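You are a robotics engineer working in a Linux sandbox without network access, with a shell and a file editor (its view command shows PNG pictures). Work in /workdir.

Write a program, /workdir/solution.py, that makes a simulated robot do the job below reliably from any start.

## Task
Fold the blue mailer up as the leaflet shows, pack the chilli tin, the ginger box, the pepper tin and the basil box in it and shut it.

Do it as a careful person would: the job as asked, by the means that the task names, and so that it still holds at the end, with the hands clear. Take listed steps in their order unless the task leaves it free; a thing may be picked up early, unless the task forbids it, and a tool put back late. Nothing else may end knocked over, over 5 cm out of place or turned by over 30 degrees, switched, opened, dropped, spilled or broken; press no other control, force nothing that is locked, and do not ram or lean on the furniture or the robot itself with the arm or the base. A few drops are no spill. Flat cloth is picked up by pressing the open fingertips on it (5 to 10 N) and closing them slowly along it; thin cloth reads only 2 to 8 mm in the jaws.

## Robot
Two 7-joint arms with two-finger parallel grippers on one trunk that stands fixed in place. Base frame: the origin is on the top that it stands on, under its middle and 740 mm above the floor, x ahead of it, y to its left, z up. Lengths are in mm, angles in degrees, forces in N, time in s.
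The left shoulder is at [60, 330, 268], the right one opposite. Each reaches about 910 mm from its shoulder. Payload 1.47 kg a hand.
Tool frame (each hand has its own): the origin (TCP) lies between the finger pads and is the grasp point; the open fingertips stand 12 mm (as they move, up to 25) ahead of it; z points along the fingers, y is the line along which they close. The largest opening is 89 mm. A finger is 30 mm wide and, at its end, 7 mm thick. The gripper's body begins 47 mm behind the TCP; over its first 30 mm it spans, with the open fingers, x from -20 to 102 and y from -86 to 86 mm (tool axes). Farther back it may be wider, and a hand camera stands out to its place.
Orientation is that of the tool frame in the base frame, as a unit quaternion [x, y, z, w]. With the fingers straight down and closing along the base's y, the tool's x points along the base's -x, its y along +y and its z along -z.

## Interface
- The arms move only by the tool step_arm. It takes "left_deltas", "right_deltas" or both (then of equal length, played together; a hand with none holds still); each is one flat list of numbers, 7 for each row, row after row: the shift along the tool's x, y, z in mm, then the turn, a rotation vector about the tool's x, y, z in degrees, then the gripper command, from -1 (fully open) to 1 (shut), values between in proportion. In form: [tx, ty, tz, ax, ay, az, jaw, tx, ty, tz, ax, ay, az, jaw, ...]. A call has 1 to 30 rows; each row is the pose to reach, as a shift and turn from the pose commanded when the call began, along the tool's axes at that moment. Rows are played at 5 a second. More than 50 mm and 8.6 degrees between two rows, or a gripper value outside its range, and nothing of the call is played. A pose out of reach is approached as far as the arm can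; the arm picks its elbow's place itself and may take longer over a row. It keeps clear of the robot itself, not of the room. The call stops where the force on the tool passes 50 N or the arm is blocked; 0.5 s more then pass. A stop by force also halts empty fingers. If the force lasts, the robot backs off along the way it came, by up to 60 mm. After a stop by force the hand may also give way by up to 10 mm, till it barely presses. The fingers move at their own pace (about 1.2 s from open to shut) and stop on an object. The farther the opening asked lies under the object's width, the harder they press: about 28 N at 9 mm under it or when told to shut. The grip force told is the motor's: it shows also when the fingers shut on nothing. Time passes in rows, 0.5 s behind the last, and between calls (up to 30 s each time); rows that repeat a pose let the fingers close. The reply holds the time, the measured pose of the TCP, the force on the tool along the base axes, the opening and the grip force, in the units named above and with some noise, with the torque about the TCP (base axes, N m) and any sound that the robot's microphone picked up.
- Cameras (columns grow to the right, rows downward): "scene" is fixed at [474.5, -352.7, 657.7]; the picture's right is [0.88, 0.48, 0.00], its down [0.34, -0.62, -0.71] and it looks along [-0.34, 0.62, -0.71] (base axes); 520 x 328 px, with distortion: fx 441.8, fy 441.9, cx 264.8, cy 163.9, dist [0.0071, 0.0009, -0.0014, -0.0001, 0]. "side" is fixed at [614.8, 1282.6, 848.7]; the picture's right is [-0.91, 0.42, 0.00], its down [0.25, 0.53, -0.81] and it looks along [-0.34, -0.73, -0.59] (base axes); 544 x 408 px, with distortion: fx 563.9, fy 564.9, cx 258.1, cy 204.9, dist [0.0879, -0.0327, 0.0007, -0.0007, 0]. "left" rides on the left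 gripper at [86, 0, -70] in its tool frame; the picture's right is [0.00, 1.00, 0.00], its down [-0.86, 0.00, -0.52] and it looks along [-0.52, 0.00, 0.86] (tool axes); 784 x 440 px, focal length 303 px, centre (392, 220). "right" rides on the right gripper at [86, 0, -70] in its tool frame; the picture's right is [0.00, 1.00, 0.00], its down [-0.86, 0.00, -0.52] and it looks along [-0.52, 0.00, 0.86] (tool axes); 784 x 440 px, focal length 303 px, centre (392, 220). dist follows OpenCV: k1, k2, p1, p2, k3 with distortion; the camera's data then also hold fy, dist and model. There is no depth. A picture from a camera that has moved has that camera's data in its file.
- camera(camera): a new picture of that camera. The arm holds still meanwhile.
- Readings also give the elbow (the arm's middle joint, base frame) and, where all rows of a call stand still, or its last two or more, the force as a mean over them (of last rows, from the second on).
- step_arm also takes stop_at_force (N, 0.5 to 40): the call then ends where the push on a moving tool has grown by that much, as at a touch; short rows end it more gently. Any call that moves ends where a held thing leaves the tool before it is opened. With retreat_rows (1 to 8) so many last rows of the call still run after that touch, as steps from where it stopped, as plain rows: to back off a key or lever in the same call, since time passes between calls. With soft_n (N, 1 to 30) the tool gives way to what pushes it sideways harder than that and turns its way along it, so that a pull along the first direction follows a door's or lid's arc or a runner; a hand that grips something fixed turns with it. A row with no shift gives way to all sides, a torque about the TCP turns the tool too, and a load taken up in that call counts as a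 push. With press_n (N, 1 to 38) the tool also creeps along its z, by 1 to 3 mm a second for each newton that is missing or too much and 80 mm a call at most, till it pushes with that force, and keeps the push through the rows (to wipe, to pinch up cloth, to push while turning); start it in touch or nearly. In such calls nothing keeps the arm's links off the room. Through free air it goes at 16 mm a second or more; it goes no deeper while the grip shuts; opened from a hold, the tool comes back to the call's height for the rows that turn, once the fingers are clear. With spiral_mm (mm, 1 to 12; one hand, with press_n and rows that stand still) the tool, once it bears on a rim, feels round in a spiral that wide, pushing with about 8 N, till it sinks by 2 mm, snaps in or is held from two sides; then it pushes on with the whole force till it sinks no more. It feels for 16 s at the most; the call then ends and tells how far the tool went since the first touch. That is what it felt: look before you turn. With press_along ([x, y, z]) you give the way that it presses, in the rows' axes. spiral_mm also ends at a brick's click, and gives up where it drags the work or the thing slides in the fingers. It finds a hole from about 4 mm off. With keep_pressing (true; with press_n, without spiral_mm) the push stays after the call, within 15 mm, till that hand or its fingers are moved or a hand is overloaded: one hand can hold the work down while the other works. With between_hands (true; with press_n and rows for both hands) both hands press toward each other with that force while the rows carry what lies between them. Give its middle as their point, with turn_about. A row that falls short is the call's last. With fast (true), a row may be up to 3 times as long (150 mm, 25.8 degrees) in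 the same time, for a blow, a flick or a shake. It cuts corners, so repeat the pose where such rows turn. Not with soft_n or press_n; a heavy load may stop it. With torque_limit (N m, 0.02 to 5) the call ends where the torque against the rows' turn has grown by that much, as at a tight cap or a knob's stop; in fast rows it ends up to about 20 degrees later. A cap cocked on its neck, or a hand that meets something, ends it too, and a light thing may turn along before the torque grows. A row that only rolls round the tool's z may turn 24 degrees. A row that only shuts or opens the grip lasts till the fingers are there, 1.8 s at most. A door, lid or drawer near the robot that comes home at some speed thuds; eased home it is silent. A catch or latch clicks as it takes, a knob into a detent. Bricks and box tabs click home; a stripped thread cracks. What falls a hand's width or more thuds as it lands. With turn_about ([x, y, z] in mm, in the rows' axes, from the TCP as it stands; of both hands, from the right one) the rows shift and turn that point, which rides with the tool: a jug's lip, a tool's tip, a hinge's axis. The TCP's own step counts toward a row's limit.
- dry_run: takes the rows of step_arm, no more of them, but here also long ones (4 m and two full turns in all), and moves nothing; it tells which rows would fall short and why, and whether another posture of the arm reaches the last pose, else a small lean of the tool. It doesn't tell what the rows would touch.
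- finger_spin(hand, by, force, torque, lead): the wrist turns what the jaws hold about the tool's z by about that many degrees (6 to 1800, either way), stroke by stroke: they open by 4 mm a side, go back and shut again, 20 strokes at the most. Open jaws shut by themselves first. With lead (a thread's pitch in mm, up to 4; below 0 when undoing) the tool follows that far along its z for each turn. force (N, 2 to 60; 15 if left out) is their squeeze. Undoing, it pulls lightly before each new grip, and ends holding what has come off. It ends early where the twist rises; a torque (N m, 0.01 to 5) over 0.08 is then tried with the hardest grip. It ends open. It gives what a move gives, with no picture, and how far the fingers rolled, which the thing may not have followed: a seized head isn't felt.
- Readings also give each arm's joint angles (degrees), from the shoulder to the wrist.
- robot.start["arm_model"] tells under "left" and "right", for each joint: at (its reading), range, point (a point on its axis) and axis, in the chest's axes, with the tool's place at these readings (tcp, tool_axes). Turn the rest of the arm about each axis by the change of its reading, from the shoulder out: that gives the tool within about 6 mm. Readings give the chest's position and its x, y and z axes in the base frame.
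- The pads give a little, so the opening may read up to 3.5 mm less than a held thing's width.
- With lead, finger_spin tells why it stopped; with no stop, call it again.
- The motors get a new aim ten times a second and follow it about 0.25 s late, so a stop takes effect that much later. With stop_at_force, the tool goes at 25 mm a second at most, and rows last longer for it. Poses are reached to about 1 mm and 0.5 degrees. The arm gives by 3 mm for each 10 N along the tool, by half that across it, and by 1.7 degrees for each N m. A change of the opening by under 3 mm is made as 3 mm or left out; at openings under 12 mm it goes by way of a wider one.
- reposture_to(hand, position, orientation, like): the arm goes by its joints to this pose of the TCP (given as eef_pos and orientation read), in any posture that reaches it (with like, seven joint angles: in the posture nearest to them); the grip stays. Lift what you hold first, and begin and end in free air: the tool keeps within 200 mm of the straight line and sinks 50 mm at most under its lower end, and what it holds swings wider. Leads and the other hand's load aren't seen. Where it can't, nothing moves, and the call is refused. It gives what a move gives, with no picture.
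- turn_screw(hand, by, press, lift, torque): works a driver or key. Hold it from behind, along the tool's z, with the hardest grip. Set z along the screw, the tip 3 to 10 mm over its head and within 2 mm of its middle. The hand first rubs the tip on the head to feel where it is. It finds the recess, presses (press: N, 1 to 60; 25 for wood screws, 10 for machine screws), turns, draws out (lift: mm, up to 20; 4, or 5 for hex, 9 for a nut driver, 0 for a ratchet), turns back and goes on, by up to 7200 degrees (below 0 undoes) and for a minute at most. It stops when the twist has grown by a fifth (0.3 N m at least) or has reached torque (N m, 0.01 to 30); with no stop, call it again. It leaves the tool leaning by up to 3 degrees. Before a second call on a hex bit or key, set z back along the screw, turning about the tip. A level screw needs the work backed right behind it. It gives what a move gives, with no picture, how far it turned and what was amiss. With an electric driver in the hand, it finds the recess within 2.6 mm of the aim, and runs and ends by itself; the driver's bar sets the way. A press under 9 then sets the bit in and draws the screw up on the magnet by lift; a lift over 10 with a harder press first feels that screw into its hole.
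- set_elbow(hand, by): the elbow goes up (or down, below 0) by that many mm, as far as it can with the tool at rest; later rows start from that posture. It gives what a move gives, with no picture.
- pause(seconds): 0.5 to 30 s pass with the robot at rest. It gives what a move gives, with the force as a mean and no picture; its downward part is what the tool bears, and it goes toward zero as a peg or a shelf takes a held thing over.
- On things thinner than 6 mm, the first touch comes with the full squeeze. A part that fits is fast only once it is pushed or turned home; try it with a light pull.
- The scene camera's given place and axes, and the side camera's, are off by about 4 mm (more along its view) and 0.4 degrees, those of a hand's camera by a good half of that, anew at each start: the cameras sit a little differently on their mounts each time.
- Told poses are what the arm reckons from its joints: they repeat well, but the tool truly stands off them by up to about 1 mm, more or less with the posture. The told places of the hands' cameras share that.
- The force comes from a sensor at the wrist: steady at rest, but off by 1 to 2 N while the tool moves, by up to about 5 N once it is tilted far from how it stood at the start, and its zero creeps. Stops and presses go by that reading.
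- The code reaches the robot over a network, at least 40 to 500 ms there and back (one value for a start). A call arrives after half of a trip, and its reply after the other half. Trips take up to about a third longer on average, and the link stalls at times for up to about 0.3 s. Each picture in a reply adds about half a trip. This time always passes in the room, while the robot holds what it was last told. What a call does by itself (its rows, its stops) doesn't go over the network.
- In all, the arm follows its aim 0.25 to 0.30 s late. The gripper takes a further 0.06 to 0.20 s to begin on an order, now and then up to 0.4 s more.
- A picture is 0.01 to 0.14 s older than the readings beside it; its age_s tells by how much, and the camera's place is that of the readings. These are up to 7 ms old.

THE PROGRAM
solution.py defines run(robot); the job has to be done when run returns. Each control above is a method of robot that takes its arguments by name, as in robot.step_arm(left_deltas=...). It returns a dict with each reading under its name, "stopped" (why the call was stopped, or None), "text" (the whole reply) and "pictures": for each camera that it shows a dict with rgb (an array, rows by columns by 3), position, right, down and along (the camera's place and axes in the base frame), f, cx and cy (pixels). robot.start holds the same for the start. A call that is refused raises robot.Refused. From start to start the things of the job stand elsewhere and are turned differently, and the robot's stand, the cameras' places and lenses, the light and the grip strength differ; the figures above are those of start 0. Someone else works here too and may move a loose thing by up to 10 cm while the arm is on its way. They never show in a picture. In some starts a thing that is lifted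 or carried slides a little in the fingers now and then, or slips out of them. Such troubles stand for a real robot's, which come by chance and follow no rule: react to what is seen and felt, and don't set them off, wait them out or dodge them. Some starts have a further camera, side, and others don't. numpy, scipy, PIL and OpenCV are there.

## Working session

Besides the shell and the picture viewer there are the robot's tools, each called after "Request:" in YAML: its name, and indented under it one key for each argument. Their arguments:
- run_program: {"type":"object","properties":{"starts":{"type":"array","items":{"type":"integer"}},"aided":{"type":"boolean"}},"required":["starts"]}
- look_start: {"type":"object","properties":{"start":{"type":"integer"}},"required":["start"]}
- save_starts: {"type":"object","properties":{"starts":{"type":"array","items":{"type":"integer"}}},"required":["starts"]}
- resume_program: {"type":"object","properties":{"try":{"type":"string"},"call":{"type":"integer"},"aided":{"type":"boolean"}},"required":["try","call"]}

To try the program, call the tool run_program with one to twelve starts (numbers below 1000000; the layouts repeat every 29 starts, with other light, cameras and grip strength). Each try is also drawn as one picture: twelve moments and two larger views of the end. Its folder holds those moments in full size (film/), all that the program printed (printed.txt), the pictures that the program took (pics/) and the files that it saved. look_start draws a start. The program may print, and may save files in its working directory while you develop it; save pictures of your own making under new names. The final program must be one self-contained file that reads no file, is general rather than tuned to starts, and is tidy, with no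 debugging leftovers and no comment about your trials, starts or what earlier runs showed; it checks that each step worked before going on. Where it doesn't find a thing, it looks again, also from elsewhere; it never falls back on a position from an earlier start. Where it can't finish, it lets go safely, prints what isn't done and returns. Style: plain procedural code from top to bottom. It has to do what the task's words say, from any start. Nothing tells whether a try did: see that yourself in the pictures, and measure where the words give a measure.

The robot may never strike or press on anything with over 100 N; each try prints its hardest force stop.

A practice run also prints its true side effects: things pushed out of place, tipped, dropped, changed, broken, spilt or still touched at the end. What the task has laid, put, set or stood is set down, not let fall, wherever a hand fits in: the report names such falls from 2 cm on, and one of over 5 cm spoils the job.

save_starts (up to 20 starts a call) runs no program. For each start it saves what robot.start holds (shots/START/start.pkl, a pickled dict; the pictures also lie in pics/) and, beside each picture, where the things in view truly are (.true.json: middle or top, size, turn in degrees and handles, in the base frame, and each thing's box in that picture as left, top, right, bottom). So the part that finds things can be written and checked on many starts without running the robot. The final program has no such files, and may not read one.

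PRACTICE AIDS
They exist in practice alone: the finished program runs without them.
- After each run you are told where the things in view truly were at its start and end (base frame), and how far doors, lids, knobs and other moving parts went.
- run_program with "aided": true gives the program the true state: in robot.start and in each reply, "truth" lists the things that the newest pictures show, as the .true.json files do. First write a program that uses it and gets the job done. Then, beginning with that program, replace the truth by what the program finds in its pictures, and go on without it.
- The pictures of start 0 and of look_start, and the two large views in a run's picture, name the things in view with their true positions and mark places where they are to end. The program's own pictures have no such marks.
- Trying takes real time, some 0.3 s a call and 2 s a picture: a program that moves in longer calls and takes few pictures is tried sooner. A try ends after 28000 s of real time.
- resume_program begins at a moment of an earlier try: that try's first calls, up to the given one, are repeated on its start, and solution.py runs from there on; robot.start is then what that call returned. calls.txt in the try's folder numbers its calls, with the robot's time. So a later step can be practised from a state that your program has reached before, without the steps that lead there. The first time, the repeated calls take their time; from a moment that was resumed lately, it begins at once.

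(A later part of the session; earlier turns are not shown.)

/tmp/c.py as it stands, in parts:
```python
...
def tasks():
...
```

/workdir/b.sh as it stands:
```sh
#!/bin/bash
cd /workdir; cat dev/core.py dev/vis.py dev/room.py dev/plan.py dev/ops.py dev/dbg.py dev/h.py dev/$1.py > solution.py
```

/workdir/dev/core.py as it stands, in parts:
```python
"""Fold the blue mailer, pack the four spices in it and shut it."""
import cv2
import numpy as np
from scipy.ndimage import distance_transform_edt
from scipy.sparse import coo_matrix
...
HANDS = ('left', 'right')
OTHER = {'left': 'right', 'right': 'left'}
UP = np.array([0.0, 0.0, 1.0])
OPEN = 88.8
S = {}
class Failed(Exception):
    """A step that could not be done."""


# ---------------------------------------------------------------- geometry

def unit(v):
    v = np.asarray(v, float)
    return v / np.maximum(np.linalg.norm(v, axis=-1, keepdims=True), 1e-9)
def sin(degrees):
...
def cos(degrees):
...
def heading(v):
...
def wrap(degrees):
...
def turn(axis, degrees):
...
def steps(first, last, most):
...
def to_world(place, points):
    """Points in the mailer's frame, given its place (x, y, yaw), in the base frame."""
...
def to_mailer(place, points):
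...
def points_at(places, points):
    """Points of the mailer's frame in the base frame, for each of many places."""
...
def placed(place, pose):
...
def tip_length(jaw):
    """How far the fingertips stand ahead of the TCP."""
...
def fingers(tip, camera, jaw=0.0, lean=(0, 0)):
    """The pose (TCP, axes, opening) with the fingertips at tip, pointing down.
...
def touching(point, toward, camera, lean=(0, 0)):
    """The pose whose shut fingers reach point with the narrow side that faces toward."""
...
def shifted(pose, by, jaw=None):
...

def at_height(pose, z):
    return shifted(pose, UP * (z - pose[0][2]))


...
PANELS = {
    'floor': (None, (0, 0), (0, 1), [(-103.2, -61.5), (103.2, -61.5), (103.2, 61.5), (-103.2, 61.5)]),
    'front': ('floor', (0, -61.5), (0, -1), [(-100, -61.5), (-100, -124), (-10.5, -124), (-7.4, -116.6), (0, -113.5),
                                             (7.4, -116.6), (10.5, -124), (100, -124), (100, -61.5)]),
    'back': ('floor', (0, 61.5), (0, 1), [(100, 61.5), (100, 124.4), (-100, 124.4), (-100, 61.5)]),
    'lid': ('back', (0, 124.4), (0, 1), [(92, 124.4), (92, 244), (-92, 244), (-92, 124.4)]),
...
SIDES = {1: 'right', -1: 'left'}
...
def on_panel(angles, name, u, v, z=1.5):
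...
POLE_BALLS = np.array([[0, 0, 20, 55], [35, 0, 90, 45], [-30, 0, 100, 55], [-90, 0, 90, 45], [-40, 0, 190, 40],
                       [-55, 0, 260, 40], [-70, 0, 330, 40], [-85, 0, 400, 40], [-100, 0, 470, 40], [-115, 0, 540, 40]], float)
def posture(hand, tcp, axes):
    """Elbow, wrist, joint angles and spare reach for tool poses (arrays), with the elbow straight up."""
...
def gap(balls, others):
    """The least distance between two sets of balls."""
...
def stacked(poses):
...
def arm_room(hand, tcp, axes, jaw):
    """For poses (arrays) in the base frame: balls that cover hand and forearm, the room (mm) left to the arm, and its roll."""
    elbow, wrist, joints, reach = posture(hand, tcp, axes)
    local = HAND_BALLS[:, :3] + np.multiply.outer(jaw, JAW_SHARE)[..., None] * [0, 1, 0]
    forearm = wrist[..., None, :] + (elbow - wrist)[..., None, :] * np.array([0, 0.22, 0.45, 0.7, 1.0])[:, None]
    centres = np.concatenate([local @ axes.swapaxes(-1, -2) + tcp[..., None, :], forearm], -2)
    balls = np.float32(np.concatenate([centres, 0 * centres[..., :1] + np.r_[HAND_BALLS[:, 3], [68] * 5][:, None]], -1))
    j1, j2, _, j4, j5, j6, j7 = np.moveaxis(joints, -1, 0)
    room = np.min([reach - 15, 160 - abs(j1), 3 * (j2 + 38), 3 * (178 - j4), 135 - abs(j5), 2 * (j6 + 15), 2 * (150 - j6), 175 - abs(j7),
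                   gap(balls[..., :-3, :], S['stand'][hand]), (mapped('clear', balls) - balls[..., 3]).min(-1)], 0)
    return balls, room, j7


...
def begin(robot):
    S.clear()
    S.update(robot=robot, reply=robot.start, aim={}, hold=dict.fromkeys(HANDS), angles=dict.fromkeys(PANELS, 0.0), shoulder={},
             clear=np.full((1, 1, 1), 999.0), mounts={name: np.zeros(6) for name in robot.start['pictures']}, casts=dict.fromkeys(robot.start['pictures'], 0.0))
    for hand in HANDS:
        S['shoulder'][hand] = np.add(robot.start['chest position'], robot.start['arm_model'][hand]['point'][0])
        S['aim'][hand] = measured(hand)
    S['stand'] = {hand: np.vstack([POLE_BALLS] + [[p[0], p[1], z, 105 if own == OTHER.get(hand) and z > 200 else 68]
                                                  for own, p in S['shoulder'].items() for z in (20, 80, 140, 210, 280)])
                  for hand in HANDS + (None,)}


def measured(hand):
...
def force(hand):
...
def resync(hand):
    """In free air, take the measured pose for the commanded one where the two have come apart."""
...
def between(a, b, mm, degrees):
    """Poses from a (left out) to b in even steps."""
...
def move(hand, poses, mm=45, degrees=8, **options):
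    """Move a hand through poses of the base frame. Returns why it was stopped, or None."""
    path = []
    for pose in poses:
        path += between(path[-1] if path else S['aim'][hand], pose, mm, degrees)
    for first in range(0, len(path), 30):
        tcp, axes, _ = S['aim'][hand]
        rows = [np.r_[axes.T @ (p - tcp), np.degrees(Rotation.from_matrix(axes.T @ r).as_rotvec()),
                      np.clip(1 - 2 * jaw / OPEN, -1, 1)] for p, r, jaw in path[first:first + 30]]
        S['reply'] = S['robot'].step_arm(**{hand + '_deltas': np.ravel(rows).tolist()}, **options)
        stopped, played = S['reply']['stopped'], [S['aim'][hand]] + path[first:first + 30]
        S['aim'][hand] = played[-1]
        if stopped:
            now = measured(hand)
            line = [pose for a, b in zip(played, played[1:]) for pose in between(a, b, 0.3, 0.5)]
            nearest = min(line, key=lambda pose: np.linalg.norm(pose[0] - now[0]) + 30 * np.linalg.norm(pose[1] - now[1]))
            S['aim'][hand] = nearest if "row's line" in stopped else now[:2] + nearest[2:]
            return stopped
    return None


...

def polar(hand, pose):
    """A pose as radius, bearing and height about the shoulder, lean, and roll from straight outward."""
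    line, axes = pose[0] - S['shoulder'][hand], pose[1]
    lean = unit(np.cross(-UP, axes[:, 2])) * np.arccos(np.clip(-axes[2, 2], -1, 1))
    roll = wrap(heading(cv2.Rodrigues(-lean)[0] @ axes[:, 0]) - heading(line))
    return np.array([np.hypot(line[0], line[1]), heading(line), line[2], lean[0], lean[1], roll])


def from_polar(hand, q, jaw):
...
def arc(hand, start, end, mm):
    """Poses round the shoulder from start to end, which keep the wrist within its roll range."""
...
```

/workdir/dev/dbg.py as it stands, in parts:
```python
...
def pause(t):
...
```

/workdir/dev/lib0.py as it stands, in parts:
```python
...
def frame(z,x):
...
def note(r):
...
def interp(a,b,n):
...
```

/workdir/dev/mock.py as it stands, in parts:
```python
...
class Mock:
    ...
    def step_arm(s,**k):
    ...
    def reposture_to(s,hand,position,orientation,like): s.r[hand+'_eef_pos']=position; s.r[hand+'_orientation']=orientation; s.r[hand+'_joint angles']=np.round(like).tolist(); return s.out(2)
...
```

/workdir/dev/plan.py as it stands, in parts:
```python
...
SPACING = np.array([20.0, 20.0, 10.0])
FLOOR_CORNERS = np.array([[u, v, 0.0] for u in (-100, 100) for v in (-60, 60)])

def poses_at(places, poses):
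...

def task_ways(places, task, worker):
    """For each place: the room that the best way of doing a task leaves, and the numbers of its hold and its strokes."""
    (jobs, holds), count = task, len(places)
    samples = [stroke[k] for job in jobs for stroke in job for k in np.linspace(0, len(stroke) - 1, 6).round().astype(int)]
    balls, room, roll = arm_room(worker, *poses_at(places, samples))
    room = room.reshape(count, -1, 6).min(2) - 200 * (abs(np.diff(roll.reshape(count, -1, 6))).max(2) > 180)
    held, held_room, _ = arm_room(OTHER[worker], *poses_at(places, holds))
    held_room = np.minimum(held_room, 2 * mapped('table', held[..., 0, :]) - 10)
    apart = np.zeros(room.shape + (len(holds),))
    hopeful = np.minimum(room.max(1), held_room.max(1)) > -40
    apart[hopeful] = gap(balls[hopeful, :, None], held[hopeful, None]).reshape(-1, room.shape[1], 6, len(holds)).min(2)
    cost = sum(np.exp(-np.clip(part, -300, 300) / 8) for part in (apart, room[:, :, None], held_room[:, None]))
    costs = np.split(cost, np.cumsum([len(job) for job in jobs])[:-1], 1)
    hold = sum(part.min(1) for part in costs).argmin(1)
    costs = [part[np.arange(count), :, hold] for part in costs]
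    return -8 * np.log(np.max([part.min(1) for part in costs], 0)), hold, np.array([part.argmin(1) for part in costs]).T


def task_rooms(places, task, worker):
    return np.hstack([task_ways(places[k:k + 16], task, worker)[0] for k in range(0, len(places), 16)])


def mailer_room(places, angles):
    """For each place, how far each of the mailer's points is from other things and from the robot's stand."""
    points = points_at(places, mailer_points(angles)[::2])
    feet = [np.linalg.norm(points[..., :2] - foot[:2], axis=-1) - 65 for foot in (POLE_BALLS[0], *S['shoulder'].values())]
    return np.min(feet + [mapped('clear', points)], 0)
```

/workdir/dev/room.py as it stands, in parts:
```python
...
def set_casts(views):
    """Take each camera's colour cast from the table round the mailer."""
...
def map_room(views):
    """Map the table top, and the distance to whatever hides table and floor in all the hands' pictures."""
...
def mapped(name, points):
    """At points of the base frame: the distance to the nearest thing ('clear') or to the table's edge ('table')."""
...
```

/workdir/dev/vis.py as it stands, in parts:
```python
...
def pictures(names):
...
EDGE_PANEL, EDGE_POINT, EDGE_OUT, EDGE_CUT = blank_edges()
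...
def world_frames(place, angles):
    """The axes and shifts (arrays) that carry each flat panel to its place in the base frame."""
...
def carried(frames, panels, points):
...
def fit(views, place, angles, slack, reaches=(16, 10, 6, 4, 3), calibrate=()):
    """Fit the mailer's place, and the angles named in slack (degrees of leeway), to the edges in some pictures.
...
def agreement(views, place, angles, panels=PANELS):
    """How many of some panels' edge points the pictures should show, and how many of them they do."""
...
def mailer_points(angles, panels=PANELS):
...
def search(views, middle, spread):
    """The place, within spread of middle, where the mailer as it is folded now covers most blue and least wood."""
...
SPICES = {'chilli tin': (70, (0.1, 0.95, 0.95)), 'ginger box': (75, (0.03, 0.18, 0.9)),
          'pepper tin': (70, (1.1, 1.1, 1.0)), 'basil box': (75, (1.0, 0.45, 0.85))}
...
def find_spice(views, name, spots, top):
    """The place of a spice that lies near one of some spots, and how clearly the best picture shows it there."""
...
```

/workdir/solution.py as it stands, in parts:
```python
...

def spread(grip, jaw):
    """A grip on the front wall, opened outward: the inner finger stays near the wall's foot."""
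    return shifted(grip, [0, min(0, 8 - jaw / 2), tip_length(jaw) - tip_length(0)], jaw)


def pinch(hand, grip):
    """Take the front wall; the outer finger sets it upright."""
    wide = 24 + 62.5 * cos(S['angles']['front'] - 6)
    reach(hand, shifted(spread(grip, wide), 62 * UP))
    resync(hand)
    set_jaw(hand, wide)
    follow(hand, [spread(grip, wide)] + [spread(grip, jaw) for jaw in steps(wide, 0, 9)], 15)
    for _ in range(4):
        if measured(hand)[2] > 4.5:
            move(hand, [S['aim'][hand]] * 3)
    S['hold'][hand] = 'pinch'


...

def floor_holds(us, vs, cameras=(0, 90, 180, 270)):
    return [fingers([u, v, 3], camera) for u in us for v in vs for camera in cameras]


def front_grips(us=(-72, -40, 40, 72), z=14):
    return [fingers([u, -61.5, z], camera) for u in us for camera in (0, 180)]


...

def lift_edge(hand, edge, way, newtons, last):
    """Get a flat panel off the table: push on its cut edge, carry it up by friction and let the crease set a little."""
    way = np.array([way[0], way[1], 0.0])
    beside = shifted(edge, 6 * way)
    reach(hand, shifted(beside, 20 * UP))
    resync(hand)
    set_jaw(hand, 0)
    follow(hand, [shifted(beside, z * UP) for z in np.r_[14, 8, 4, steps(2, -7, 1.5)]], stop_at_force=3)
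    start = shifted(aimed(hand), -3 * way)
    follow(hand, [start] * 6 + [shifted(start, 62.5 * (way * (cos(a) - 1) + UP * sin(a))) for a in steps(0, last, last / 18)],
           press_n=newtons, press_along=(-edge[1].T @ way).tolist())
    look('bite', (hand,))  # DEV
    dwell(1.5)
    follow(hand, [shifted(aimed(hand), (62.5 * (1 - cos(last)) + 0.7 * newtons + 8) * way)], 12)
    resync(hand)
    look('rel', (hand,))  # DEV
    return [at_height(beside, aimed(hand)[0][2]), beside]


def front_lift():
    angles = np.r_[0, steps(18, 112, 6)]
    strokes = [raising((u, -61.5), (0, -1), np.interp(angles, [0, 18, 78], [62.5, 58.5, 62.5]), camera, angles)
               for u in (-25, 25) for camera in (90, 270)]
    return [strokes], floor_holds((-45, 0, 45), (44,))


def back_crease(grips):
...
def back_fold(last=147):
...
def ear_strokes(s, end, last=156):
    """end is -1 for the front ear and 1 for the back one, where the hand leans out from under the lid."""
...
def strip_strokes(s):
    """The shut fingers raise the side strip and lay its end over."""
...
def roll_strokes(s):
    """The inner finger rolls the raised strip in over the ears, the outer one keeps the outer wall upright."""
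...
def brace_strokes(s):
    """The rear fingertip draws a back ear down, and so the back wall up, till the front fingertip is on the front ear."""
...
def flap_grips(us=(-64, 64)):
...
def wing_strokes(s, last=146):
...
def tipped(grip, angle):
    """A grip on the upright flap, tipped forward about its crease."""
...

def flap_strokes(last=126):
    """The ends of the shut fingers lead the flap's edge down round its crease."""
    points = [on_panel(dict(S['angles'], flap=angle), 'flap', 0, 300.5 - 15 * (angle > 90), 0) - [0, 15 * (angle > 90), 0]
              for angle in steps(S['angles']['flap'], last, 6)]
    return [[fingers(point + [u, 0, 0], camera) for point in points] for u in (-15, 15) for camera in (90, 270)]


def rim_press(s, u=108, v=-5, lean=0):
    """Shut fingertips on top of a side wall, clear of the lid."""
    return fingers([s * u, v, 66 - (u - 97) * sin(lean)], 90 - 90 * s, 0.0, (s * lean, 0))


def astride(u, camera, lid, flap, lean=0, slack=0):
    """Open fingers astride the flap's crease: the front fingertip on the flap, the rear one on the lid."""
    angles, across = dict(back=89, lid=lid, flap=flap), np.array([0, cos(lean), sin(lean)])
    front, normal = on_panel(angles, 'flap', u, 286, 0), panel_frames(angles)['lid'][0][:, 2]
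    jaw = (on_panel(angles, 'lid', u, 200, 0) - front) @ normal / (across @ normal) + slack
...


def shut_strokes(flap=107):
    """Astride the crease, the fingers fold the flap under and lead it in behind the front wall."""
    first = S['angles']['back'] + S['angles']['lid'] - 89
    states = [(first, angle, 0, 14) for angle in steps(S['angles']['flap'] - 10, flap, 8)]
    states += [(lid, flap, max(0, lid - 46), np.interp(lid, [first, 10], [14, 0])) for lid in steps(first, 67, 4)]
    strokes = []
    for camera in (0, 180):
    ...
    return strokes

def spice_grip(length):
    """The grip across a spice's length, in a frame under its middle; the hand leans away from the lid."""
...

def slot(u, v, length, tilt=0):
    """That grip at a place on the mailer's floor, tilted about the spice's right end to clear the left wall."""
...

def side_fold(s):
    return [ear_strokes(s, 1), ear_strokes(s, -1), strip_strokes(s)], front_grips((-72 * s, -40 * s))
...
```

```bash
cd /workdir && python - <<'EOF'
core=open('dev/core.py').read(); ops=open('dev/ops.py').read()
def cut(s,a,b=None): return s[s.index(a):s.index(b) if b else None]
# ---- strokes
st='''

# ---------------------------------------------------------------- strokes and holds, in the mailer's frame

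'''+cut(ops,'def floor_holds','def lift_edge')+cut(ops,'def front_lift')
st=st.replace('''def front_grips(us=(-72, -40, 40, 72), z=14):
    return [fingers([u, -61.5, z], camera) for u in us for camera in (0, 180)]
''','''def front_grips(us=(-72, -40, 40, 72)):
    return [fingers([u, -61.5, 36 if S['packed'] else 14], camera) for u in us for camera in (0, 180)]


'''+cut(ops,'def spread','def pinch').rstrip()+'\n')
st=st.replace(cut(st,'def rim_press','def astride'),'''def rim_holds():
    """Shut fingertips on top of a side wall, clear of the lid."""
    return [fingers([s * 113, -22, 62], 90 - 90 * s, 0.0, (s * 14, 0)) for s in SIDES]


''')
st=st.replace(cut(st,'def flap_strokes','def rim_holds'),'''def flap_strokes(angles, last=126):
    """The ends of the shut fingers lead the flap's edge down round its crease."""
    points = [on_panel(dict(angles, flap=angle), 'flap', 0, 300.5 - 15 * (angle > 90), 0) - [0, 15 * (angle > 90), 0]
              for angle in steps(angles['flap'], last, 6)]
    return [[fingers(point + [u, 0, 0], camera) for point in points] for u in (-15, 15) for camera in (90, 270)]


''')
st=st.replace("def shut_strokes(flap=107)","def shut_strokes(angles, flap=107)").replace("first = S['angles']['back'] + S['angles']['lid'] - 89","first = angles['back'] + angles['lid'] - 89").replace("steps(S['angles']['flap'] - 10","steps(angles['flap'] - 10")
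st=st[:st.index('def side_fold')]+'''def nudge(v, us=(-30, -20, -12, -4, 4, 10, 13, 13, 4)):
    """The shut fingers push a tin along to the right wall."""
    return [fingers([u, v, 18], 270, 0.0, (0, -9)) for u in us]


def side_fold(s, strip):
    return [ear_strokes(s, 1), ear_strokes(s, -1)] + [strip_strokes(s)] * strip, front_grips((-72 * s, -40 * s))


def first_wall(s):
    return [[[grip] for grip in front_grips((72 * s, 40 * s))], roll_strokes(s)], [stroke[-1] for stroke in brace_strokes(-s)]


def second_wall(s):
    return [strip_strokes(s), roll_strokes(s)], front_grips((-72 * s, -40 * s))


def packing():
    return [[[slot(*SLOTS[name], SPICES[name][0]) for name in SPICES]]], []


def wing_fold(s):
    return [wing_strokes(s)], flap_grips((-64 * s,))


def closing():
    return [[[tipped(grip, angle) for angle in steps(0, 50, 6)] for grip in flap_grips((-64, 0, 64))],
            flap_strokes(dict(back=89, flap=24)), shut_strokes(dict(back=89, lid=8, flap=69))], rim_holds()
'''
st=st.replace("def slot(u, v, length, tilt=0)","def slot(u, v, tilt, length)").replace("def spice_grip","SLOTS = {'chilli tin': (25, 31, 0), 'ginger box': (-36.5, 31, 5), 'pepper tin': (25, -25, 0), 'basil box': (-36.5, -25, 5)}\n\n\ndef spice_grip")
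open('dev/strokes.py','w').write(st)
# ---- core
core=core.replace('"""Fold the blue mailer, pack the four spices in it and shut it."""\n','"""Fold the blue mailer, pack the four spices in it and shut it."""\nimport heapq\n\n')
core=core.replace('''    """A step that could not be done."""
''','''    """A step that could not be done."""


def require(condition, trouble):
    if not condition:
        raise Failed(trouble)
''')
core=core.replace(cut(core,'    for first in range(0, len(path), 30):','def polar'),'''    while path:
        played, path = [S['aim'][hand]] + path[:30], path[30:]
        tcp, axes, _ = played[0]
        rows = [np.r_[axes.T @ (p - tcp), np.degrees(Rotation.from_matrix(axes.T @ r).as_rotvec()), np.clip(1 - 2 * jaw / OPEN, -1, 1)]
                for p, r, jaw in played[1:]]
        S['reply'] = S['robot'].step_arm(**{hand + '_deltas': np.ravel(rows).tolist()}, **options)
        stopped, S['aim'][hand] = S['reply']['stopped'], played[-1]
        if stopped:
            line = [(row, pose) for row in range(1, len(played)) for pose in between(played[row - 1], played[row], 0.3, 0.5)]
            row, nearest = min(line, key=lambda entry: distance(entry[1], measured(hand)))
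            S['aim'][hand] = nearest if "row's line" in stopped else measured(hand)[:2] + nearest[2:]
            brushed = 'held thing' in stopped and not S['hold'][hand]
            return move(hand, played[row:] + path, mm, degrees, **options) if brushed else stopped
    return None


''')
core=core.replace('def at_height','''def distance(pose, other):
    """How far two poses are apart, a degree counting as about three quarters of a millimetre."""
    return np.linalg.norm(pose[0] - other[0]) + 30 * np.linalg.norm(pose[1] - other[1])


def at_height''').replace("shoulder={},\n","shoulder={},\n             spices={}, packed=[],")
open('dev/core.py','w').write(core)
open('dev/ops_v2.py','w').write(ops)
EOF
cat > dev/ops.py <<'EOF'


# ---------------------------------------------------------------- travelling

def mailer_balls(places=None):
    points = points_at(S['place'][None] if places is None else places, mailer_points(S['angles'])).reshape(-1, 3)
    return np.float32(np.c_[points, np.full(len(points), 8.0)])


def arm_balls(hand, poses):
    return arm_room(hand, *stacked(poses))[0].reshape(-1, 4)


def path_room(hand, poses, things=None):
    """The room that a hand's arm has on its way through poses, beside the other arm and some more things."""
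    balls, room, _ = arm_room(hand, *stacked(poses))
    if S['hold'][hand] == 'spice':
        balls[:, :2, 3] += 20
        room = np.minimum(room, np.maximum(mapped('table', balls[:, 0]) / 2 - 30, -20))
    other = arm_balls(OTHER[hand], [S['aim'][OTHER[hand]]])
    return min(gap(balls, other).min(), room.min() + 20, 99 if things is None else gap(balls[:, :-4], things).min())


def route(hand, start, end):
    """The lowest way round the shoulder from over one pose to over another: its spare room and its stops."""
    wanted = min(20, path_room(hand, [start]) - 3, max(-20, path_room(hand, [end]) - 3))
    mailer, best = mailer_balls(), None
    for _, height, aside, out in sorted((height + 4 * abs(aside) + abs(out) + 100 * bool(aside or out), height, aside, out)
                                        for height in (80, 125, 170, 230, 295, 345) for aside in (0, 20, -20, 45, -45)
                                        for out in (0, 90, -90, -250)):
        above, over = (at_height(pose, max(height, pose[0][2])) for pose in (start, end))
        away = [np.maximum(polar(hand, pose) + [out, aside, 0, 0, 0, 0], [220] + [-999] * 5) for pose in (above, over) if out or aside]
        stops = [above] + [from_polar(hand, q, end[2]) for q in away] + [over]
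        room = path_room(hand, [p for first, last in zip(stops, stops[1:]) for p in arc(hand, first, last, 40)], mailer) - wanted
        if best is None or room > best[0] + 3:
            best = room, stops
        if best[0] >= -3:
            break
    return best


def swing(hand, pose):
    """Go to a raised pose by the joints, which brings the elbow straight up again. Tells whether it went."""
    try:
        S['reply'] = S['robot'].reposture_to(hand=hand, position=pose[0].tolist(), like=posture(hand, *pose[:2])[2].tolist(),
                                             orientation=Rotation.from_matrix(pose[1]).as_quat().tolist())
    except S['robot'].Refused as refusal:
        print('   refused', hand, refusal, polar(hand, pose), S['reply'][hand + '_joint angles'])  # DEV
        return False
    S['aim'][hand] = (measured(hand) if S['reply']['stopped'] else pose)[:2] + S['aim'][hand][2:]
    require(not (S['reply']['stopped'] and S['hold'][hand]), S['reply']['stopped'])
    return not S['reply']['stopped']


def hurry(hand, poses):
    stopped = move(hand, poses) if S['hold'][hand] else move(hand, poses, 140, 25, fast=True)
    require(not stopped, stopped)


def go(hand, pose):
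    """Take a hand over everything to a pose of the base frame."""
    resync(hand)
    start = S['aim'][hand]
    if distance(start, pose) < 22:
        hurry(hand, [pose])
        return
    room, stops = route(hand, start, pose)
    if room < -3 or len(stops) > 2: print('   route', hand, round(room), *[p[0] for p in stops])  # DEV
    require(room > -40, 'the %s arm has no clear way' % hand)
    up = between(start, stops[0], 90, 8) + stops[:1] if stops[0][0][2] > start[0][2] + 1 else []
    change = abs(polar(hand, pose) - polar(hand, start))
    if abs(S['reply'][hand + '_joint angles'][2]) + change[1] / 2 + change[5] / 4 > 30:
        hurry(hand, up[:-1])
        up = []
        while len(stops) > 1 and swing(hand, stops[1]):
            stops = stops[1:]
    across = [p for first, last in zip(stops, stops[1:]) for p in arc(hand, first, last, 80)]
    hurry(hand, up + across + across[-1:] + between(stops[-1], pose, 60, 8))
    require(distance(measured(hand), pose) < 12, 'the %s arm fell short' % hand)


def watch(hand, avoid):
    """Take a free hand to a spot nearby that is clear of some balls and from which its camera sees the mailer."""
    middle, start, shoulder = to_world(S['place'], [0, 30, 0]), S['aim'][hand], S['shoulder'][hand]
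    poses = [from_polar(hand, [radius, bearing, z - shoulder[2], 0, 0,
                               np.clip(wrap(heading(shoulder + turn(UP, bearing) @ [radius, 0, 0] - middle) - bearing), -150, 150)], start[2])
             for radius in (230, 300, 380, 470) for bearing in range(-84, 85, 12) for z in (220, 345)]
    balls, room, roll = arm_room(hand, *stacked(poses))
    things = np.vstack([avoid, mailer_balls(), arm_balls(OTHER[hand], [S['aim'][OTHER[hand]]])])
    room, spots = np.minimum(room + 30, [gap(arm, things) for arm in balls]), stacked(poses)[0]
    cost = (20 * np.maximum(55 - room, 0) + 0.6 * np.linalg.norm(spots - start[0], axis=1)
            + np.maximum(np.linalg.norm(spots - middle, axis=1), 330) + 0.5 * abs(roll - S['reply'][hand + '_joint angles'][6]))
    nearest = [poses[k] for k in np.argsort(cost)[:10]]
    go(hand, next((pose for pose in nearest if route(hand, start, pose)[0] >= -3), nearest[0]))


def make_way(hand, avoid):
    if not S['hold'][hand] and gap(arm_balls(hand, [S['aim'][hand]]), avoid) < 30:
        watch(hand, avoid)


def travel(hand, pose):
    """Go to a pose of the base frame; the other hand makes way unless it holds something."""
    start = S['aim'][hand]
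    if route(hand, start, pose)[0] < -3 or path_room(hand, [pose]) < 10:
        height = max(170, start[0][2], pose[0][2])
        make_way(OTHER[hand], arm_balls(hand, arc(hand, at_height(start, height), at_height(pose, height), 60) + [pose]))
    go(hand, pose)


def rise(hand, height):
    resync(hand)
    if S['aim'][hand][0][2] < height - 1:
        hurry(hand, between(S['aim'][hand], at_height(S['aim'][hand], height), 90, 8))


def set_jaw(hand, jaw):
    """Open or shut empty fingers and wait for them."""
    for _ in range(3):
        if abs(measured(hand)[2] - jaw) > 3:
            move(hand, [shifted(S['aim'][hand], 0, jaw)])
    S['aim'][hand] = shifted(S['aim'][hand], 0, jaw)


def dwell(seconds):
    """Let a crease set."""
    S['reply'] = S['robot'].pause(seconds=seconds)


# ---------------------------------------------------------------- looking at the mailer

def support(views, place, angles, panels=PANELS):
    expected, matched = agreement(views, place, angles, panels)
    return 2 * matched - expected


def measure(views, place, expected):
    """Fit the mailer near a place. The panels in expected are tried at other angles too. Returns place, angles and whether they are sure."""
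    angles = dict(S['angles'], **expected)
    slack = {name: 12 if name in expected else 3 for name in PANELS if name in expected or abs(angles[name]) > 5 or name in ('lid', 'flap')}
    place, angles, spread = fit(views, place, angles, slack)
    for name in expected:
        family = [other for other in PANELS if name in (other, PANELS[other][0], PANELS.get(PANELS[other][0], [None])[0])]
        trials = [angles] + [dict(angles, **{name: angle}) for angle in range(0, 120, 4)]
        best = max(trials, key=lambda trial: support(views, place, trial, family) + 8 * (trial is angles))
        if best is not angles:
            place, angles, spread = fit(views, place, best, slack)
    shown, matched = agreement(views, place, angles)
    sure = spread < 1.5 and matched > max(60, 0.55 * shown)
    print('   measure', round(spread, 2), shown, matched, [agreement(views, place, angles, [name]) for name in expected])  # DEV
    return place, angles, sure


def see(expected={}):
    """Measure the mailer's place and folds, from other viewpoints too if need be. expected holds the angles that have just changed."""
    for attempt in range(4):
        views = pictures(S['mounts'])
        place, angles, sure = measure(views, S['place'], expected)
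        place, angles, sure = audit(views, expected, place, angles, sure)  # DEV
        if not sure:
            place, angles, sure = measure(views, search(views, S['place'], (130, 130, 45)), expected)
        if sure:
            S['place'], S['angles'] = place, angles
            return views
        free = [hand for hand in HANDS if not S['hold'][hand]]
        for hand in free[attempt % 2:][:1] or free:
            watch(hand, np.r_[S['aim'][hand][0], 20][None])
    raise Failed('the mailer cannot be made out')


# ---------------------------------------------------------------- hands at the mailer

def aimed(hand):
    """The commanded pose of a hand in the mailer's frame."""
    tcp, axes, jaw = S['aim'][hand]
    return to_mailer(S['place'], tcp), turn(UP, -S['place'][2]) @ axes, jaw


def reach(hand, pose):
    """Bring a hand down to a pose of the mailer's frame; if the mailer lies loose, make sure that it is still there."""
    target = placed(S['place'], pose)
    travel(hand, target)
    if not S['hold'][OTHER[hand]]:
        see()
        require(distance(placed(S['place'], pose), target) < 20, 'the mailer has moved')
        travel(hand, placed(S['place'], pose))
    if not S['hold'][hand]:
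        set_jaw(hand, pose[2])
    resync(hand)


def follow(hand, poses, mm=8, degrees=4, **options):
    """Move through poses of the mailer's frame. Only a touch that was asked for may stop that."""
    stopped = move(hand, [placed(S['place'], pose) for pose in poses], mm, degrees, **options)
    require(not stopped or 'as was asked' in stopped, stopped)
    return stopped


def let_go(*hands):
    for hand in hands:
        hold, S['hold'][hand], grip = S['hold'][hand], None, aimed(hand)
        if hold == 'press':
            follow(hand, [shifted(grip, 22 * UP)], 12)
        elif hold == 'front':
            follow(hand, [spread(grip, jaw) for jaw in (16, 30, 45, 60, 72, 72)], 15)
            set_jaw(hand, 72)
            rise(hand, 125)
            S['angles']['front'] = S['front at rest']
        elif hold == 'flap':
            set_jaw(hand, 42)
            follow(hand, [shifted(grip, -65 * grip[1][:, 2], 42)], 45)


def press_down(hand, pose, newtons, **options):
    """Pin the card to the table with the fingertips."""
    reach(hand, shifted(pose, 25 * UP))
    follow(hand, [shifted(pose, 3 * UP)])
    follow(hand, [aimed(hand)] * 5, press_n=newtons, press_along=(-pose[1][2]).tolist(), **options)
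    S['hold'][hand] = 'press'
    require(force(hand)[2] > newtons / 2 and distance(measured(hand), placed(S['place'], pose)) < 12, 'the card is not pinned down')


def holding(hand, hold, grip):
    return S['hold'][hand] == hold and distance(aimed(hand), grip) < 16


def squeeze(hand, hold):
    """Wait till the fingers have shut on one layer of card."""
    for _ in range(5):
        if measured(hand)[2] > 4.5:
            move(hand, [S['aim'][hand]] * 3)
    S['hold'][hand] = hold
    require(1.2 < measured(hand)[2] < 7, 'the fingers have no hold on the ' + hold)


def pinch_front(hand, grip):
    """Take the front wall, unless the hand has it there already; the outer finger sets it upright."""
    if not holding(hand, 'front', grip):
        let_go(*HANDS)
        wide = 28 + 62.5 * cos(S['angles']['front'] - 6)
        reach(hand, shifted(spread(grip, wide), 66 * UP))
        S['front at rest'] = S['angles']['front']
        require(not follow(hand, [spread(grip, wide)], 15, stop_at_force=8), 'the fingers met the top of the front wall')
        follow(hand, [spread(grip, jaw) for jaw in steps(wide, 0, 9)], 15)
        squeeze(hand, 'front')
        follow(hand, [shifted(grip, -1.5 * UP)])
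        S['angles']['front'] = 88
        see()


def pinch_flap(hand, grip):
    """Take the upright flap where it stands, unless the hand has it there already."""
    if not holding(hand, 'flap', grip):
        let_go(hand)
        over = shifted(grip, [0, on_panel(S['angles'], 'flap', 0, 280)[1] - grip[0][1], 0], 50)
        reach(hand, shifted(over, 62 * UP))
        require(not follow(hand, [over], 20, stop_at_force=6), 'the fingers met the top of the flap')
        follow(hand, [grip] * 3)
        squeeze(hand, 'flap')
        see()


def touch_table(hand, pose):
    """Set the shut fingertips lightly on the table."""
    reach(hand, shifted(pose, 20 * UP))
    follow(hand, [shifted(pose, z * UP) for z in np.r_[14, 8, 4, steps(2, -7, 1.5)]], stop_at_force=3)


def lift_edge(hand, edge, way, newtons, last):
    """Get a flat panel off the table: push on its cut edge, carry it up by friction and let the crease set a little."""
    touch_table(hand, shifted(edge, 6 * way))
    start = shifted(aimed(hand), -3 * way)
    follow(hand, [start] * 6 + [shifted(start, 62.5 * (way * (cos(a) - 1) + UP * sin(a))) for a in steps(0, last, last / 18)],
           press_n=newtons, press_along=(-edge[1].T @ way).tolist())
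    dwell(1.5)
    follow(hand, [shifted(aimed(hand), (62.5 * (1 - cos(last)) + 0.7 * newtons + 8) * way)], 12)
    resync(hand)
    follow(hand, [at_height(shifted(edge, 8 * way), aimed(hand)[0][2]), shifted(edge, 8 * way)], 12)


def fold_over(hand, stroke, seconds):
    """Lead a panel round its crease, let that set and go back the same way."""
    reach(hand, stroke[0])
    follow(hand, stroke, 12, 8)
    dwell(seconds)
    follow(hand, stroke[:0:-2] + stroke[:1], 30, 8)


# ---------------------------------------------------------------- moving the mailer

def push(hand, grip, places):
    """Slide the flat blank through some places by a finger at its edge."""
    out = grip[1][:, 0] * np.sign(grip[1][:, 0] @ to_mailer(places[1], to_world(places[0], grip[0])) - grip[1][:, 0] @ grip[0])
    make_way(OTHER[hand], arm_balls(hand, [placed(place, grip) for place in places]))
    touch_table(hand, shifted(grip, 6 * out))
    grip = at_height(grip, measured(hand)[0][2] + 0.2)
    stopped = move(hand, [placed(place, grip) for place in places], 8, 4)
    S['place'] = places[-1]
    follow(hand, [shifted(aimed(hand), 6 * out), shifted(aimed(hand), 6 * out + 20 * UP)])
    rise(hand, 170)
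    require(not stopped, stopped)
    see()


def carry(hand, grip, places):
    """Slide the mailer through some places by its front wall."""
    pinch_front(hand, grip)
    grip = at_height(aimed(hand), grip[0][2])
    poses = [placed(place, grip) for place in places[1:]]
    make_way(OTHER[hand], np.vstack([arm_balls(hand, poses), mailer_balls(places)[::5]]))
    stopped = move(hand, poses + [poses[-1], shifted(poses[-1], -1.5 * UP)], 25, 6)
    S['place'] = places[-1]
    require(not stopped, stopped)
    see()


def prepare(*tasks, workers=HANDS):
    """Bring the mailer to where the first task, and if possible the others, can be done. Returns its worker, hold and strokes' numbers."""
    flat = S['angles']['front'] < 30
    for _ in range(14):
        room, worker, hold, choice = best_way(S['place'], tasks[0], workers)
        leg = room < AMPLE and first_leg(tasks, workers, *(pushes() if flat else carries()))
        if not leg:
            break
        (push if flat else carry)(*leg)
    print('   plan', round(room), worker, hold and (hold[0], round(heading(hold[1][:, 0]))), choice)  # DEV
    require(room > -12 and not leg, 'the arms have no room at the mailer')
    return worker, hold, choice
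EOF
python - <<'EOF'
p=open('/workdir/dev/plan.py').read()
p=p[:p.index('def task_ways')].replace("FLOOR_CORNERS =","AMPLE, REGRIP = 12, 14\nFLOOR_CORNERS =")+'''def task_ways(places, task, worker):
    """For each place: the room that the best way of doing a task leaves, and the numbers of its hold and its strokes."""
    (jobs, holds), count = task, len(places)
    samples = [stroke[k] for job in jobs for stroke in job for k in np.linspace(0, len(stroke) - 1, 6).round().astype(int)]
    balls, room, roll = arm_room(worker, *poses_at(places, samples))
    room = room.reshape(count, -1, 6).min(2) - 200 * (abs(np.diff(roll.reshape(count, -1, 6))).max(2) > 180)
    rooms = [room[:, :, None], mapped('table', points_at(places, FLOOR_CORNERS)).min(1)[:, None, None] + 15]
    if holds:
        held, held_room, _ = arm_room(OTHER[worker], *poses_at(places, holds))
        apart, hopeful = np.zeros(room.shape + (len(holds),)), np.minimum(room.max(1), held_room.max(1)) > -20
        apart[hopeful] = gap(balls[hopeful, :, None], held[hopeful, None]).reshape(-1, room.shape[1], 6, len(holds)).min(2)
        rooms += [apart, held_room[:, None]]
    cost = sum(np.exp(-np.clip(part, -300, 300) / 8) for part in rooms)
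    costs = np.split(cost, np.cumsum([len(job) for job in jobs])[:-1], 1)
    change = [0.2 * (distance(aimed(OTHER[worker]), pose) > 16) for pose in holds] or 0
    hold = (np.mean([part.min(1) for part in costs], 0) + change).argmin(1)
    costs = [part[np.arange(count), :, hold] for part in costs]
    return -8 * np.log(np.max([part.min(1) for part in costs], 0)), hold, np.array([part.argmin(1) for part in costs]).T


def best_way(place, task, workers):
    """The best way of doing a task at a place: its room, its worker, its hold and the numbers of its strokes."""
    ways = {worker: [part[0] for part in task_ways(place[None], task, worker)] for worker in workers}
    worker = max(workers, key=lambda hand: ways[hand][0] + 30 * bool(S['hold'][OTHER[hand]] and ways[hand][0] > AMPLE))
    return ways[worker][0], worker, task[1][ways[worker][1]] if task[1] else None, ways[worker][2]


def shortfall(places, task, workers):
    """For each place, what the lack of room for a task counts, in steps of the mailer's way."""
    room = np.max([task_ways(places, task, worker)[0] for worker in workers], 0)
    return np.interp(room, [-300, -12, 0, AMPLE, AMPLE + 10], [3000, 250, 70, 8, 0])


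def crowding(places):
    """For each place: what the mailer's nearness to other things counts, and how many of its points meet one or tip it off the table."""
    frames = world_frames((0, 0, 0), S['angles'])
    outline = carried(frames, EDGE_PANEL, EDGE_POINT)[EDGE_CUT][::4]
    points = points_at(places, outline)
    feet = np.min([np.hypot(points[..., 0] - foot[0], points[..., 1] - foot[1]) for foot in (POLE_BALLS[0], *S['shoulder'].values())], 0) - 70
    clear = np.minimum(mapped('clear', points), np.where(outline[:, 2] > 8, feet, 999))
    depth = mapped('table', points_at(places, np.array([outline.mean(0), [0, 0, 0]]))).min(1)
    toll = np.maximum(25 - clear.min(1), 0) / 10 + np.maximum(-feet.min(1), 0) / 30
    return toll, np.sum(clear < 0, 1) + np.maximum(25 - depth, 0)


def carries():
    """The grips on the front wall and, for each turn of the mailer, its steps: their cells, their cost and the grips that can do them."""
    moves = [(step, np.linalg.norm(np.multiply(step, [1, 1, 1.2])), -1) for step in np.argwhere(np.ones((3, 3, 3))) - 1 if step.any()]
    return front_grips(), [moves] * 36, None


def pushes():
    """Like carries, for a finger on the flat blank's edge; with the places, in the mailer's frame, that each push leads through."""
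    contacts = [((u, -124), 90) for u in (-120, -80, -40, 40, 80, 120)] + [((0, -116), 90)] + [((u, 300.5), 270) for u in (-50, 0, 50)]
    for s in SIDES:
        contacts += [((s * u, v), 90 + 90 * s) for u, v in ((156.5, -88), (234, -35), (234, 35), (156.5, 88), (145.5, 197), (87, 266))]
        contacts += [((s * 212, end * 56.6), 180 + 90 * end) for end in SIDES]
    middle, grips, paths, moves = np.array([0, 72, 0]), [], [], [[] for _ in range(36)]
    for k, ((u, v), way) in enumerate(contacts):
        inward = turn(UP, way)[:, 0]
        rate = np.cross([u, v, 0] - middle, inward)[2] / 145
        path, spot = [], middle
        for yaw in np.degrees(10 * rate / 145 / np.hypot(1, rate)) * np.arange(8):
            path.append(spot - turn(UP, yaw) @ middle + yaw * UP)
            spot = spot + turn(UP, yaw) @ inward * 10 / np.hypot(1, rate)
        grips += [touching([u, v, 1], inward, way + flip) for flip in (0, 180)]
        paths += [np.array(path)] * 2
        for n in range(36):
            step = np.round(turn(UP, S['place'][2] + n * SPACING[2]) @ path[-1] / SPACING).astype(int)
            moves[n].append((step, 6, 3 << 2 * k | 3 << 2 * (k + len(contacts))))
    return grips, moves, paths


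def cheapest_ways(cells, tolls, able, moves, held):
    """For each cell that can be reached from (0, 0, 0), cheapest first: the cost, the cell before it and the grips (bits) for the last leg."""
    number = {cell: k for k, cell in enumerate(map(tuple, cells.tolist()))}
    cells, moves = list(number), [[(*step.tolist(), cost, grips) for step, cost, grips in row] for row in moves]
    heap, found = [(0, number[0, 0, 0], None, held)], {}
    while heap:
        cost, k, before, grips = heapq.heappop(heap)
        if k not in found:
            found[k], (x, y, yaw) = (cost, before, grips), cells[k]
            for dx, dy, dyaw, length, fitting in moves[yaw]:
                n = number.get((x + dx, y + dy, (yaw + dyaw) % 36))
                usable = n is not None and n not in found and fitting & able[k] & able[n]
                if usable:
                    heapq.heappush(heap, (cost + length * (1 + tolls[n]) + REGRIP * (not usable & grips), n, k, usable & grips or usable))
    return found


def first_leg(tasks, workers, grips, moves, paths):
    """The hand, the grip and the places of the first leg of the mailer's way to a better place for some tasks; None if there is none."""
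    cells = np.argwhere(np.ones((61, 91, 36))) - [30, 45, 0]
    places = S['place'] + cells * SPACING
    cells = cells[(abs(places[:, 0] - 380) < 320) & (abs(places[:, 1]) < 520) & (mapped('table', places * [1, 1, 0]) > 10) | ~cells.any(1)]
    tolls, clashes = np.hstack([crowding(S['place'] + part * SPACING) for part in np.array_split(cells, 40)])
    free = clashes <= clashes[~cells.any(1)]
    cells, tolls = cells[free], (tolls + 3 * clashes)[free]
    places, holders = S['place'] + cells * SPACING, [(hand, grip) for hand in HANDS for grip in grips]
    rooms = np.vstack([np.hstack([arm_room(hand, *poses_at(places[k:k + 64], grips))[1] for hand in HANDS]) for k in range(0, len(places), 64)])
    held = sum(1 << k for k, (hand, grip) in enumerate(holders) if holding(hand, 'front', grip))
    able = [sum(1 << int(k) for k in np.flatnonzero(row > 10 * cell.any())) for row, cell in zip(rooms, cells)]
    found = cheapest_ways(cells, tolls, able, moves, held)
    order, best = list(found), (np.inf, None)
    for first in range(0, len(order), 16):
        ks = np.array(order[first:first + 16])
        totals = [found[k][0] + 3 * (k != order[0]) for k in ks] + 4 * tolls[ks]
        for n, task in enumerate(tasks):
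            ks, totals = ks[totals < best[0]], totals[totals < best[0]]
            if len(ks):
                totals += np.minimum(shortfall(places[ks], task, HANDS if n else workers), 2 * REGRIP if n else np.inf)
        best = min([best, *zip(totals, ks)])
    way = [best[1]]
    while way[0] != order[0]:
        way.insert(0, found[way[0]][1])
    print('   way', len(cells), len(order), round(best[0]), round(found[best[1]][0]), len(way), places[way[-1]], round(time.process_time()))  # DEV
    if len(way) == 1:
        return None
    end = 1
    while not paths and end + 1 < len(way) and found[way[end]][2] & found[way[end + 1]][2]:
        end += 1
    _, worker, hold, choice = best_way(places[way[-1]], tasks[0], workers)
    next_grips = {worker: tasks[0][0][0][choice[0]][0], OTHER[worker]: hold or grips[0]}
    k = max((k for k in range(len(holders)) if found[way[end]][2] >> k & 1),
            key=lambda k: min(rooms[way[:end + 1], k].min(), 60) + 60 * (distance(holders[k][1], next_grips[holders[k][0]]) < 1))
    return *holders[k], to_world(S['place'], paths[k % len(grips)]) + S['place'][2] * UP if paths else places[way[:end + 1]]
'''
open('/workdir/dev/plan.py','w').write(p)
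c=open('/workdir/dev/core.py').read()
c=c.replace("""(mapped('clear', balls) - balls[..., 3]).min(-1)], 0)""","""(mapped('clear', balls) - balls[..., 3]).min(-1),
                   mapped('table', tcp) + 10 * np.maximum(tcp[..., 2] - 29, 0)], 0)""").replace("clear=np.full((1, 1, 1), 999.0),","clear=np.full((1, 1, 1), 999.0), table=np.full((1, 1, 1), 999.0),\n            ")
open('/workdir/dev/core.py','w').write(c)
EOF
cat > dev/steps.py <<'EOF'


# ---------------------------------------------------------------- the steps of the job
# Each takes the number of its attempt, and raises Failed unless it has seen or felt that it worked.

def lookouts(hand, attempt):
    """Poses high over the table from which a hand's camera looks all round, the nearest first."""
    way, bearing = np.sign(polar(hand, S['aim'][hand])[5] + 0.01), (30 - 25 * (attempt % 2)) * (-1 if hand == 'left' else 1)
    return [from_polar(hand, [270, bearing, 335 - S['shoulder'][hand][2], 0, 0, way * roll], 0.0) for roll in (135, 45, -45, -135)]


def look_round(attempt):
    """Pictures all round from both hands, and from the fixed cameras."""
    views = []
    for hand in HANDS:
        set_jaw(hand, 0.0)
        rise(hand, 335)
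    for hand in sorted(HANDS, key=lambda hand: -path_room(hand, arc(hand, S['aim'][hand], lookouts(hand, attempt)[0], 60))):
        if not swing(hand, lookouts(hand, attempt)[0]):
            hurry(hand, arc(hand, S['aim'][hand], lookouts(hand, attempt)[0], 60))
    for hand in HANDS:
        for k, pose in enumerate(lookouts(hand, attempt)):
            if k and not swing(hand, pose):
                hurry(hand, arc(hand, S['aim'][hand], pose, 60))
            dwell(0.5)
            views += pictures([hand])
    return views + pictures(['scene', 'side'])


def survey(attempt):
    """Find the blank, the table and the spices, and how the cameras sit on their mounts."""
    views = pictures(S['mounts']) + look_round(attempt)
    S['place'] = fit(views, search(views, (300, 0, 0), (400, 600, 180)), S['angles'], {})[0]
    shown, matched = agreement(views, S['place'], S['angles'])
    require(matched > max(200, shown / 3), 'the blank is not in sight')
    set_casts(views)
    S['place'] = fit(views, S['place'], S['angles'], {}, (8, 6, 4, 3, 3), list(S['mounts']))[0]
    map_room([view for view in views if view['name'] in HANDS])
    spots = table_spots(np.zeros(3), 1000)
    for name in SPICES:
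        place, clarity = find_spice(views, name, spots[mapped('clear', spots) < 5, :2], 26)
        if clarity > CLEARLY:
            S['spices'][name] = place
    keep_survey(views)  # DEV


def raise_front(attempt):
    task = front_lift()
    hand, hold, (k,) = prepare(task)
    stroke = task[0][0][k]
    let_go(*HANDS)
    press_down(OTHER[hand], hold, 28, keep_pressing=True)
    if S['angles']['front'] < 12:
        lift_edge(hand, stroke[0], np.array([0, -1, 0]), (16, 14, 18)[attempt % 3], 38)
        see({'front': 16})
        require(S['angles']['front'] > 7, 'the front wall has stayed flat')
    reach(hand, shifted(stroke[0], [0, -8, 0]))
    follow(hand, stroke[1:], 12, 8)
    dwell(2)
    follow(hand, [shifted(stroke[8], [0, -10, 30])], 25)
    let_go(*HANDS)
    see({'front': 61})
    require(S['angles']['front'] > 45, 'the front wall has not stayed up')


def crease_back(attempt):
    """Break in the back wall's crease by tilting the floor up against it."""
    hand, hold, (k,) = prepare(back_crease(front_grips()), back_fold())
    pinch_front(hand, front_grips()[k])
    stroke = back_crease([aimed(hand)])[0][0][0]
    press_down(OTHER[hand], hold, 20)
    follow(hand, stroke, 15)
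    dwell(2)
    follow(hand, stroke[:-7:-1], 20)
    let_go(OTHER[hand])
    S['angles']['back'] = 31
    watch(OTHER[hand], arm_balls(hand, [placed(S['place'], pose) for pose in stroke]))
    follow(hand, stroke[-7::-1], 20)
    S['front at rest'] -= 10
    see({'back': 31})
    require(S['angles']['back'] > 20, 'the back wall has stayed flat')


def raise_back(attempt):
    hand, hold, (k,) = prepare(back_fold())
    stroke = back_fold(147 + 3 * min(attempt, 2))[0][0][k]
    let_go(*HANDS)
    press_down(OTHER[hand], hold, 22)
    reach(hand, shifted(stroke[0], [0, 25, 0]))
    follow(hand, stroke, 25)
    dwell(4)
    follow(hand, stroke[::-2][:8], 49)
    see({'back': 76})
    let_go(*HANDS)
    require(S['angles']['back'] > 65, 'the back wall has not stayed up')


def fold_ears(attempt, s, strip):
    task = side_fold(s, strip)
    hand, hold, choice = prepare(task)
    pinch_front(OTHER[hand], hold)
    for k, end, name in zip(choice, (1, -1), (SIDES[s] + ' back ear', SIDES[s] + ' front ear')):
        if S['angles'][name] < 72:
            fold_over(hand, ear_strokes(s, end, 156 + 3 * min(attempt, 2))[k], 3)
            rise(hand, 125)
            see({name: 84})
            require(S['angles'][name] >= 72, 'the %s has not stayed in' % name)


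def raise_strip(attempt, s, task):
    """Break in the three creases of a side wall."""
    hand, hold, _ = prepare(task)
    pinch_front(OTHER[hand], hold)
    stroke = strip_strokes(s)[best_way(S['place'], ([strip_strokes(s)], [hold]), [hand])[3][0]]
    outer, top, inner = (SIDES[s] + part for part in (' outer', ' top', ' inner'))
    if on_panel(S['angles'], inner, s * 234, 0)[2] < 14:
        lift_edge(hand, stroke[0], np.array([s, 0, 0]), (10, 12, 9)[attempt % 3], 46)
    reach(hand, shifted(stroke[0], [s * 8, 0, 0]))
    follow(hand, stroke[1:], 15, 8)
    dwell(2)
    follow(hand, [shifted(stroke[-4], 25 * UP), shifted(stroke[-8], [s * 25, 0, 10])], 35)
    rise(hand, 170)
    see({outer: 42, top: 30, inner: 11})
    require(on_panel(S['angles'], inner, s * 234, 0)[2] > 92, 'the %s wall has not stayed up' % SIDES[s])


def roll_in(hand, s):
    """Roll a side wall in over the ears, squeeze it flat and press its tabs home."""
    (stroke,) = roll_strokes(s)
    reach(hand, stroke[0])
    follow(hand, stroke[:4], 20)
    follow(hand, stroke[4:] + [shifted(stroke[-1], -22 * UP)], 6)
    for inner in (80, 88, 95):
        follow(hand, [fingers([s * (105 + inner) / 2, -14, 8], 270, 96 - inner)] * 4, 3)
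    thickness = measured(hand)[2]
    follow(hand, [shifted(aimed(hand), 0, jaw) for jaw in (14, 14, 14, 30, 30)])
    follow(hand, [fingers([s * 100, -14, 82], 270, 30)], 25)
    require(7 < thickness < 12.5, 'the %s wall has not rolled in' % SIDES[s])
    set_jaw(hand, 0.0)
    follow(hand, [fingers([s * 100, -10, z], 270) for z in (74, 58)], 3, stop_at_force=18)
    height = measured(hand)[0][2] - tip_length(0)
    print('   rim', thickness, height)  # DEV
    rise(hand, 170)
    S['angles'].update({SIDES[s] + part: 90 for part in (' outer', ' top', ' inner', ' back ear', ' front ear')}, front=89, back=89)
    S['front at rest'] = 89
    require(62 < height < 69, 'the %s wall is not home' % SIDES[s])


def roll_first_wall(attempt, s):
    """While the other hand keeps the front and back walls upright by their far ears, roll one side wall in."""
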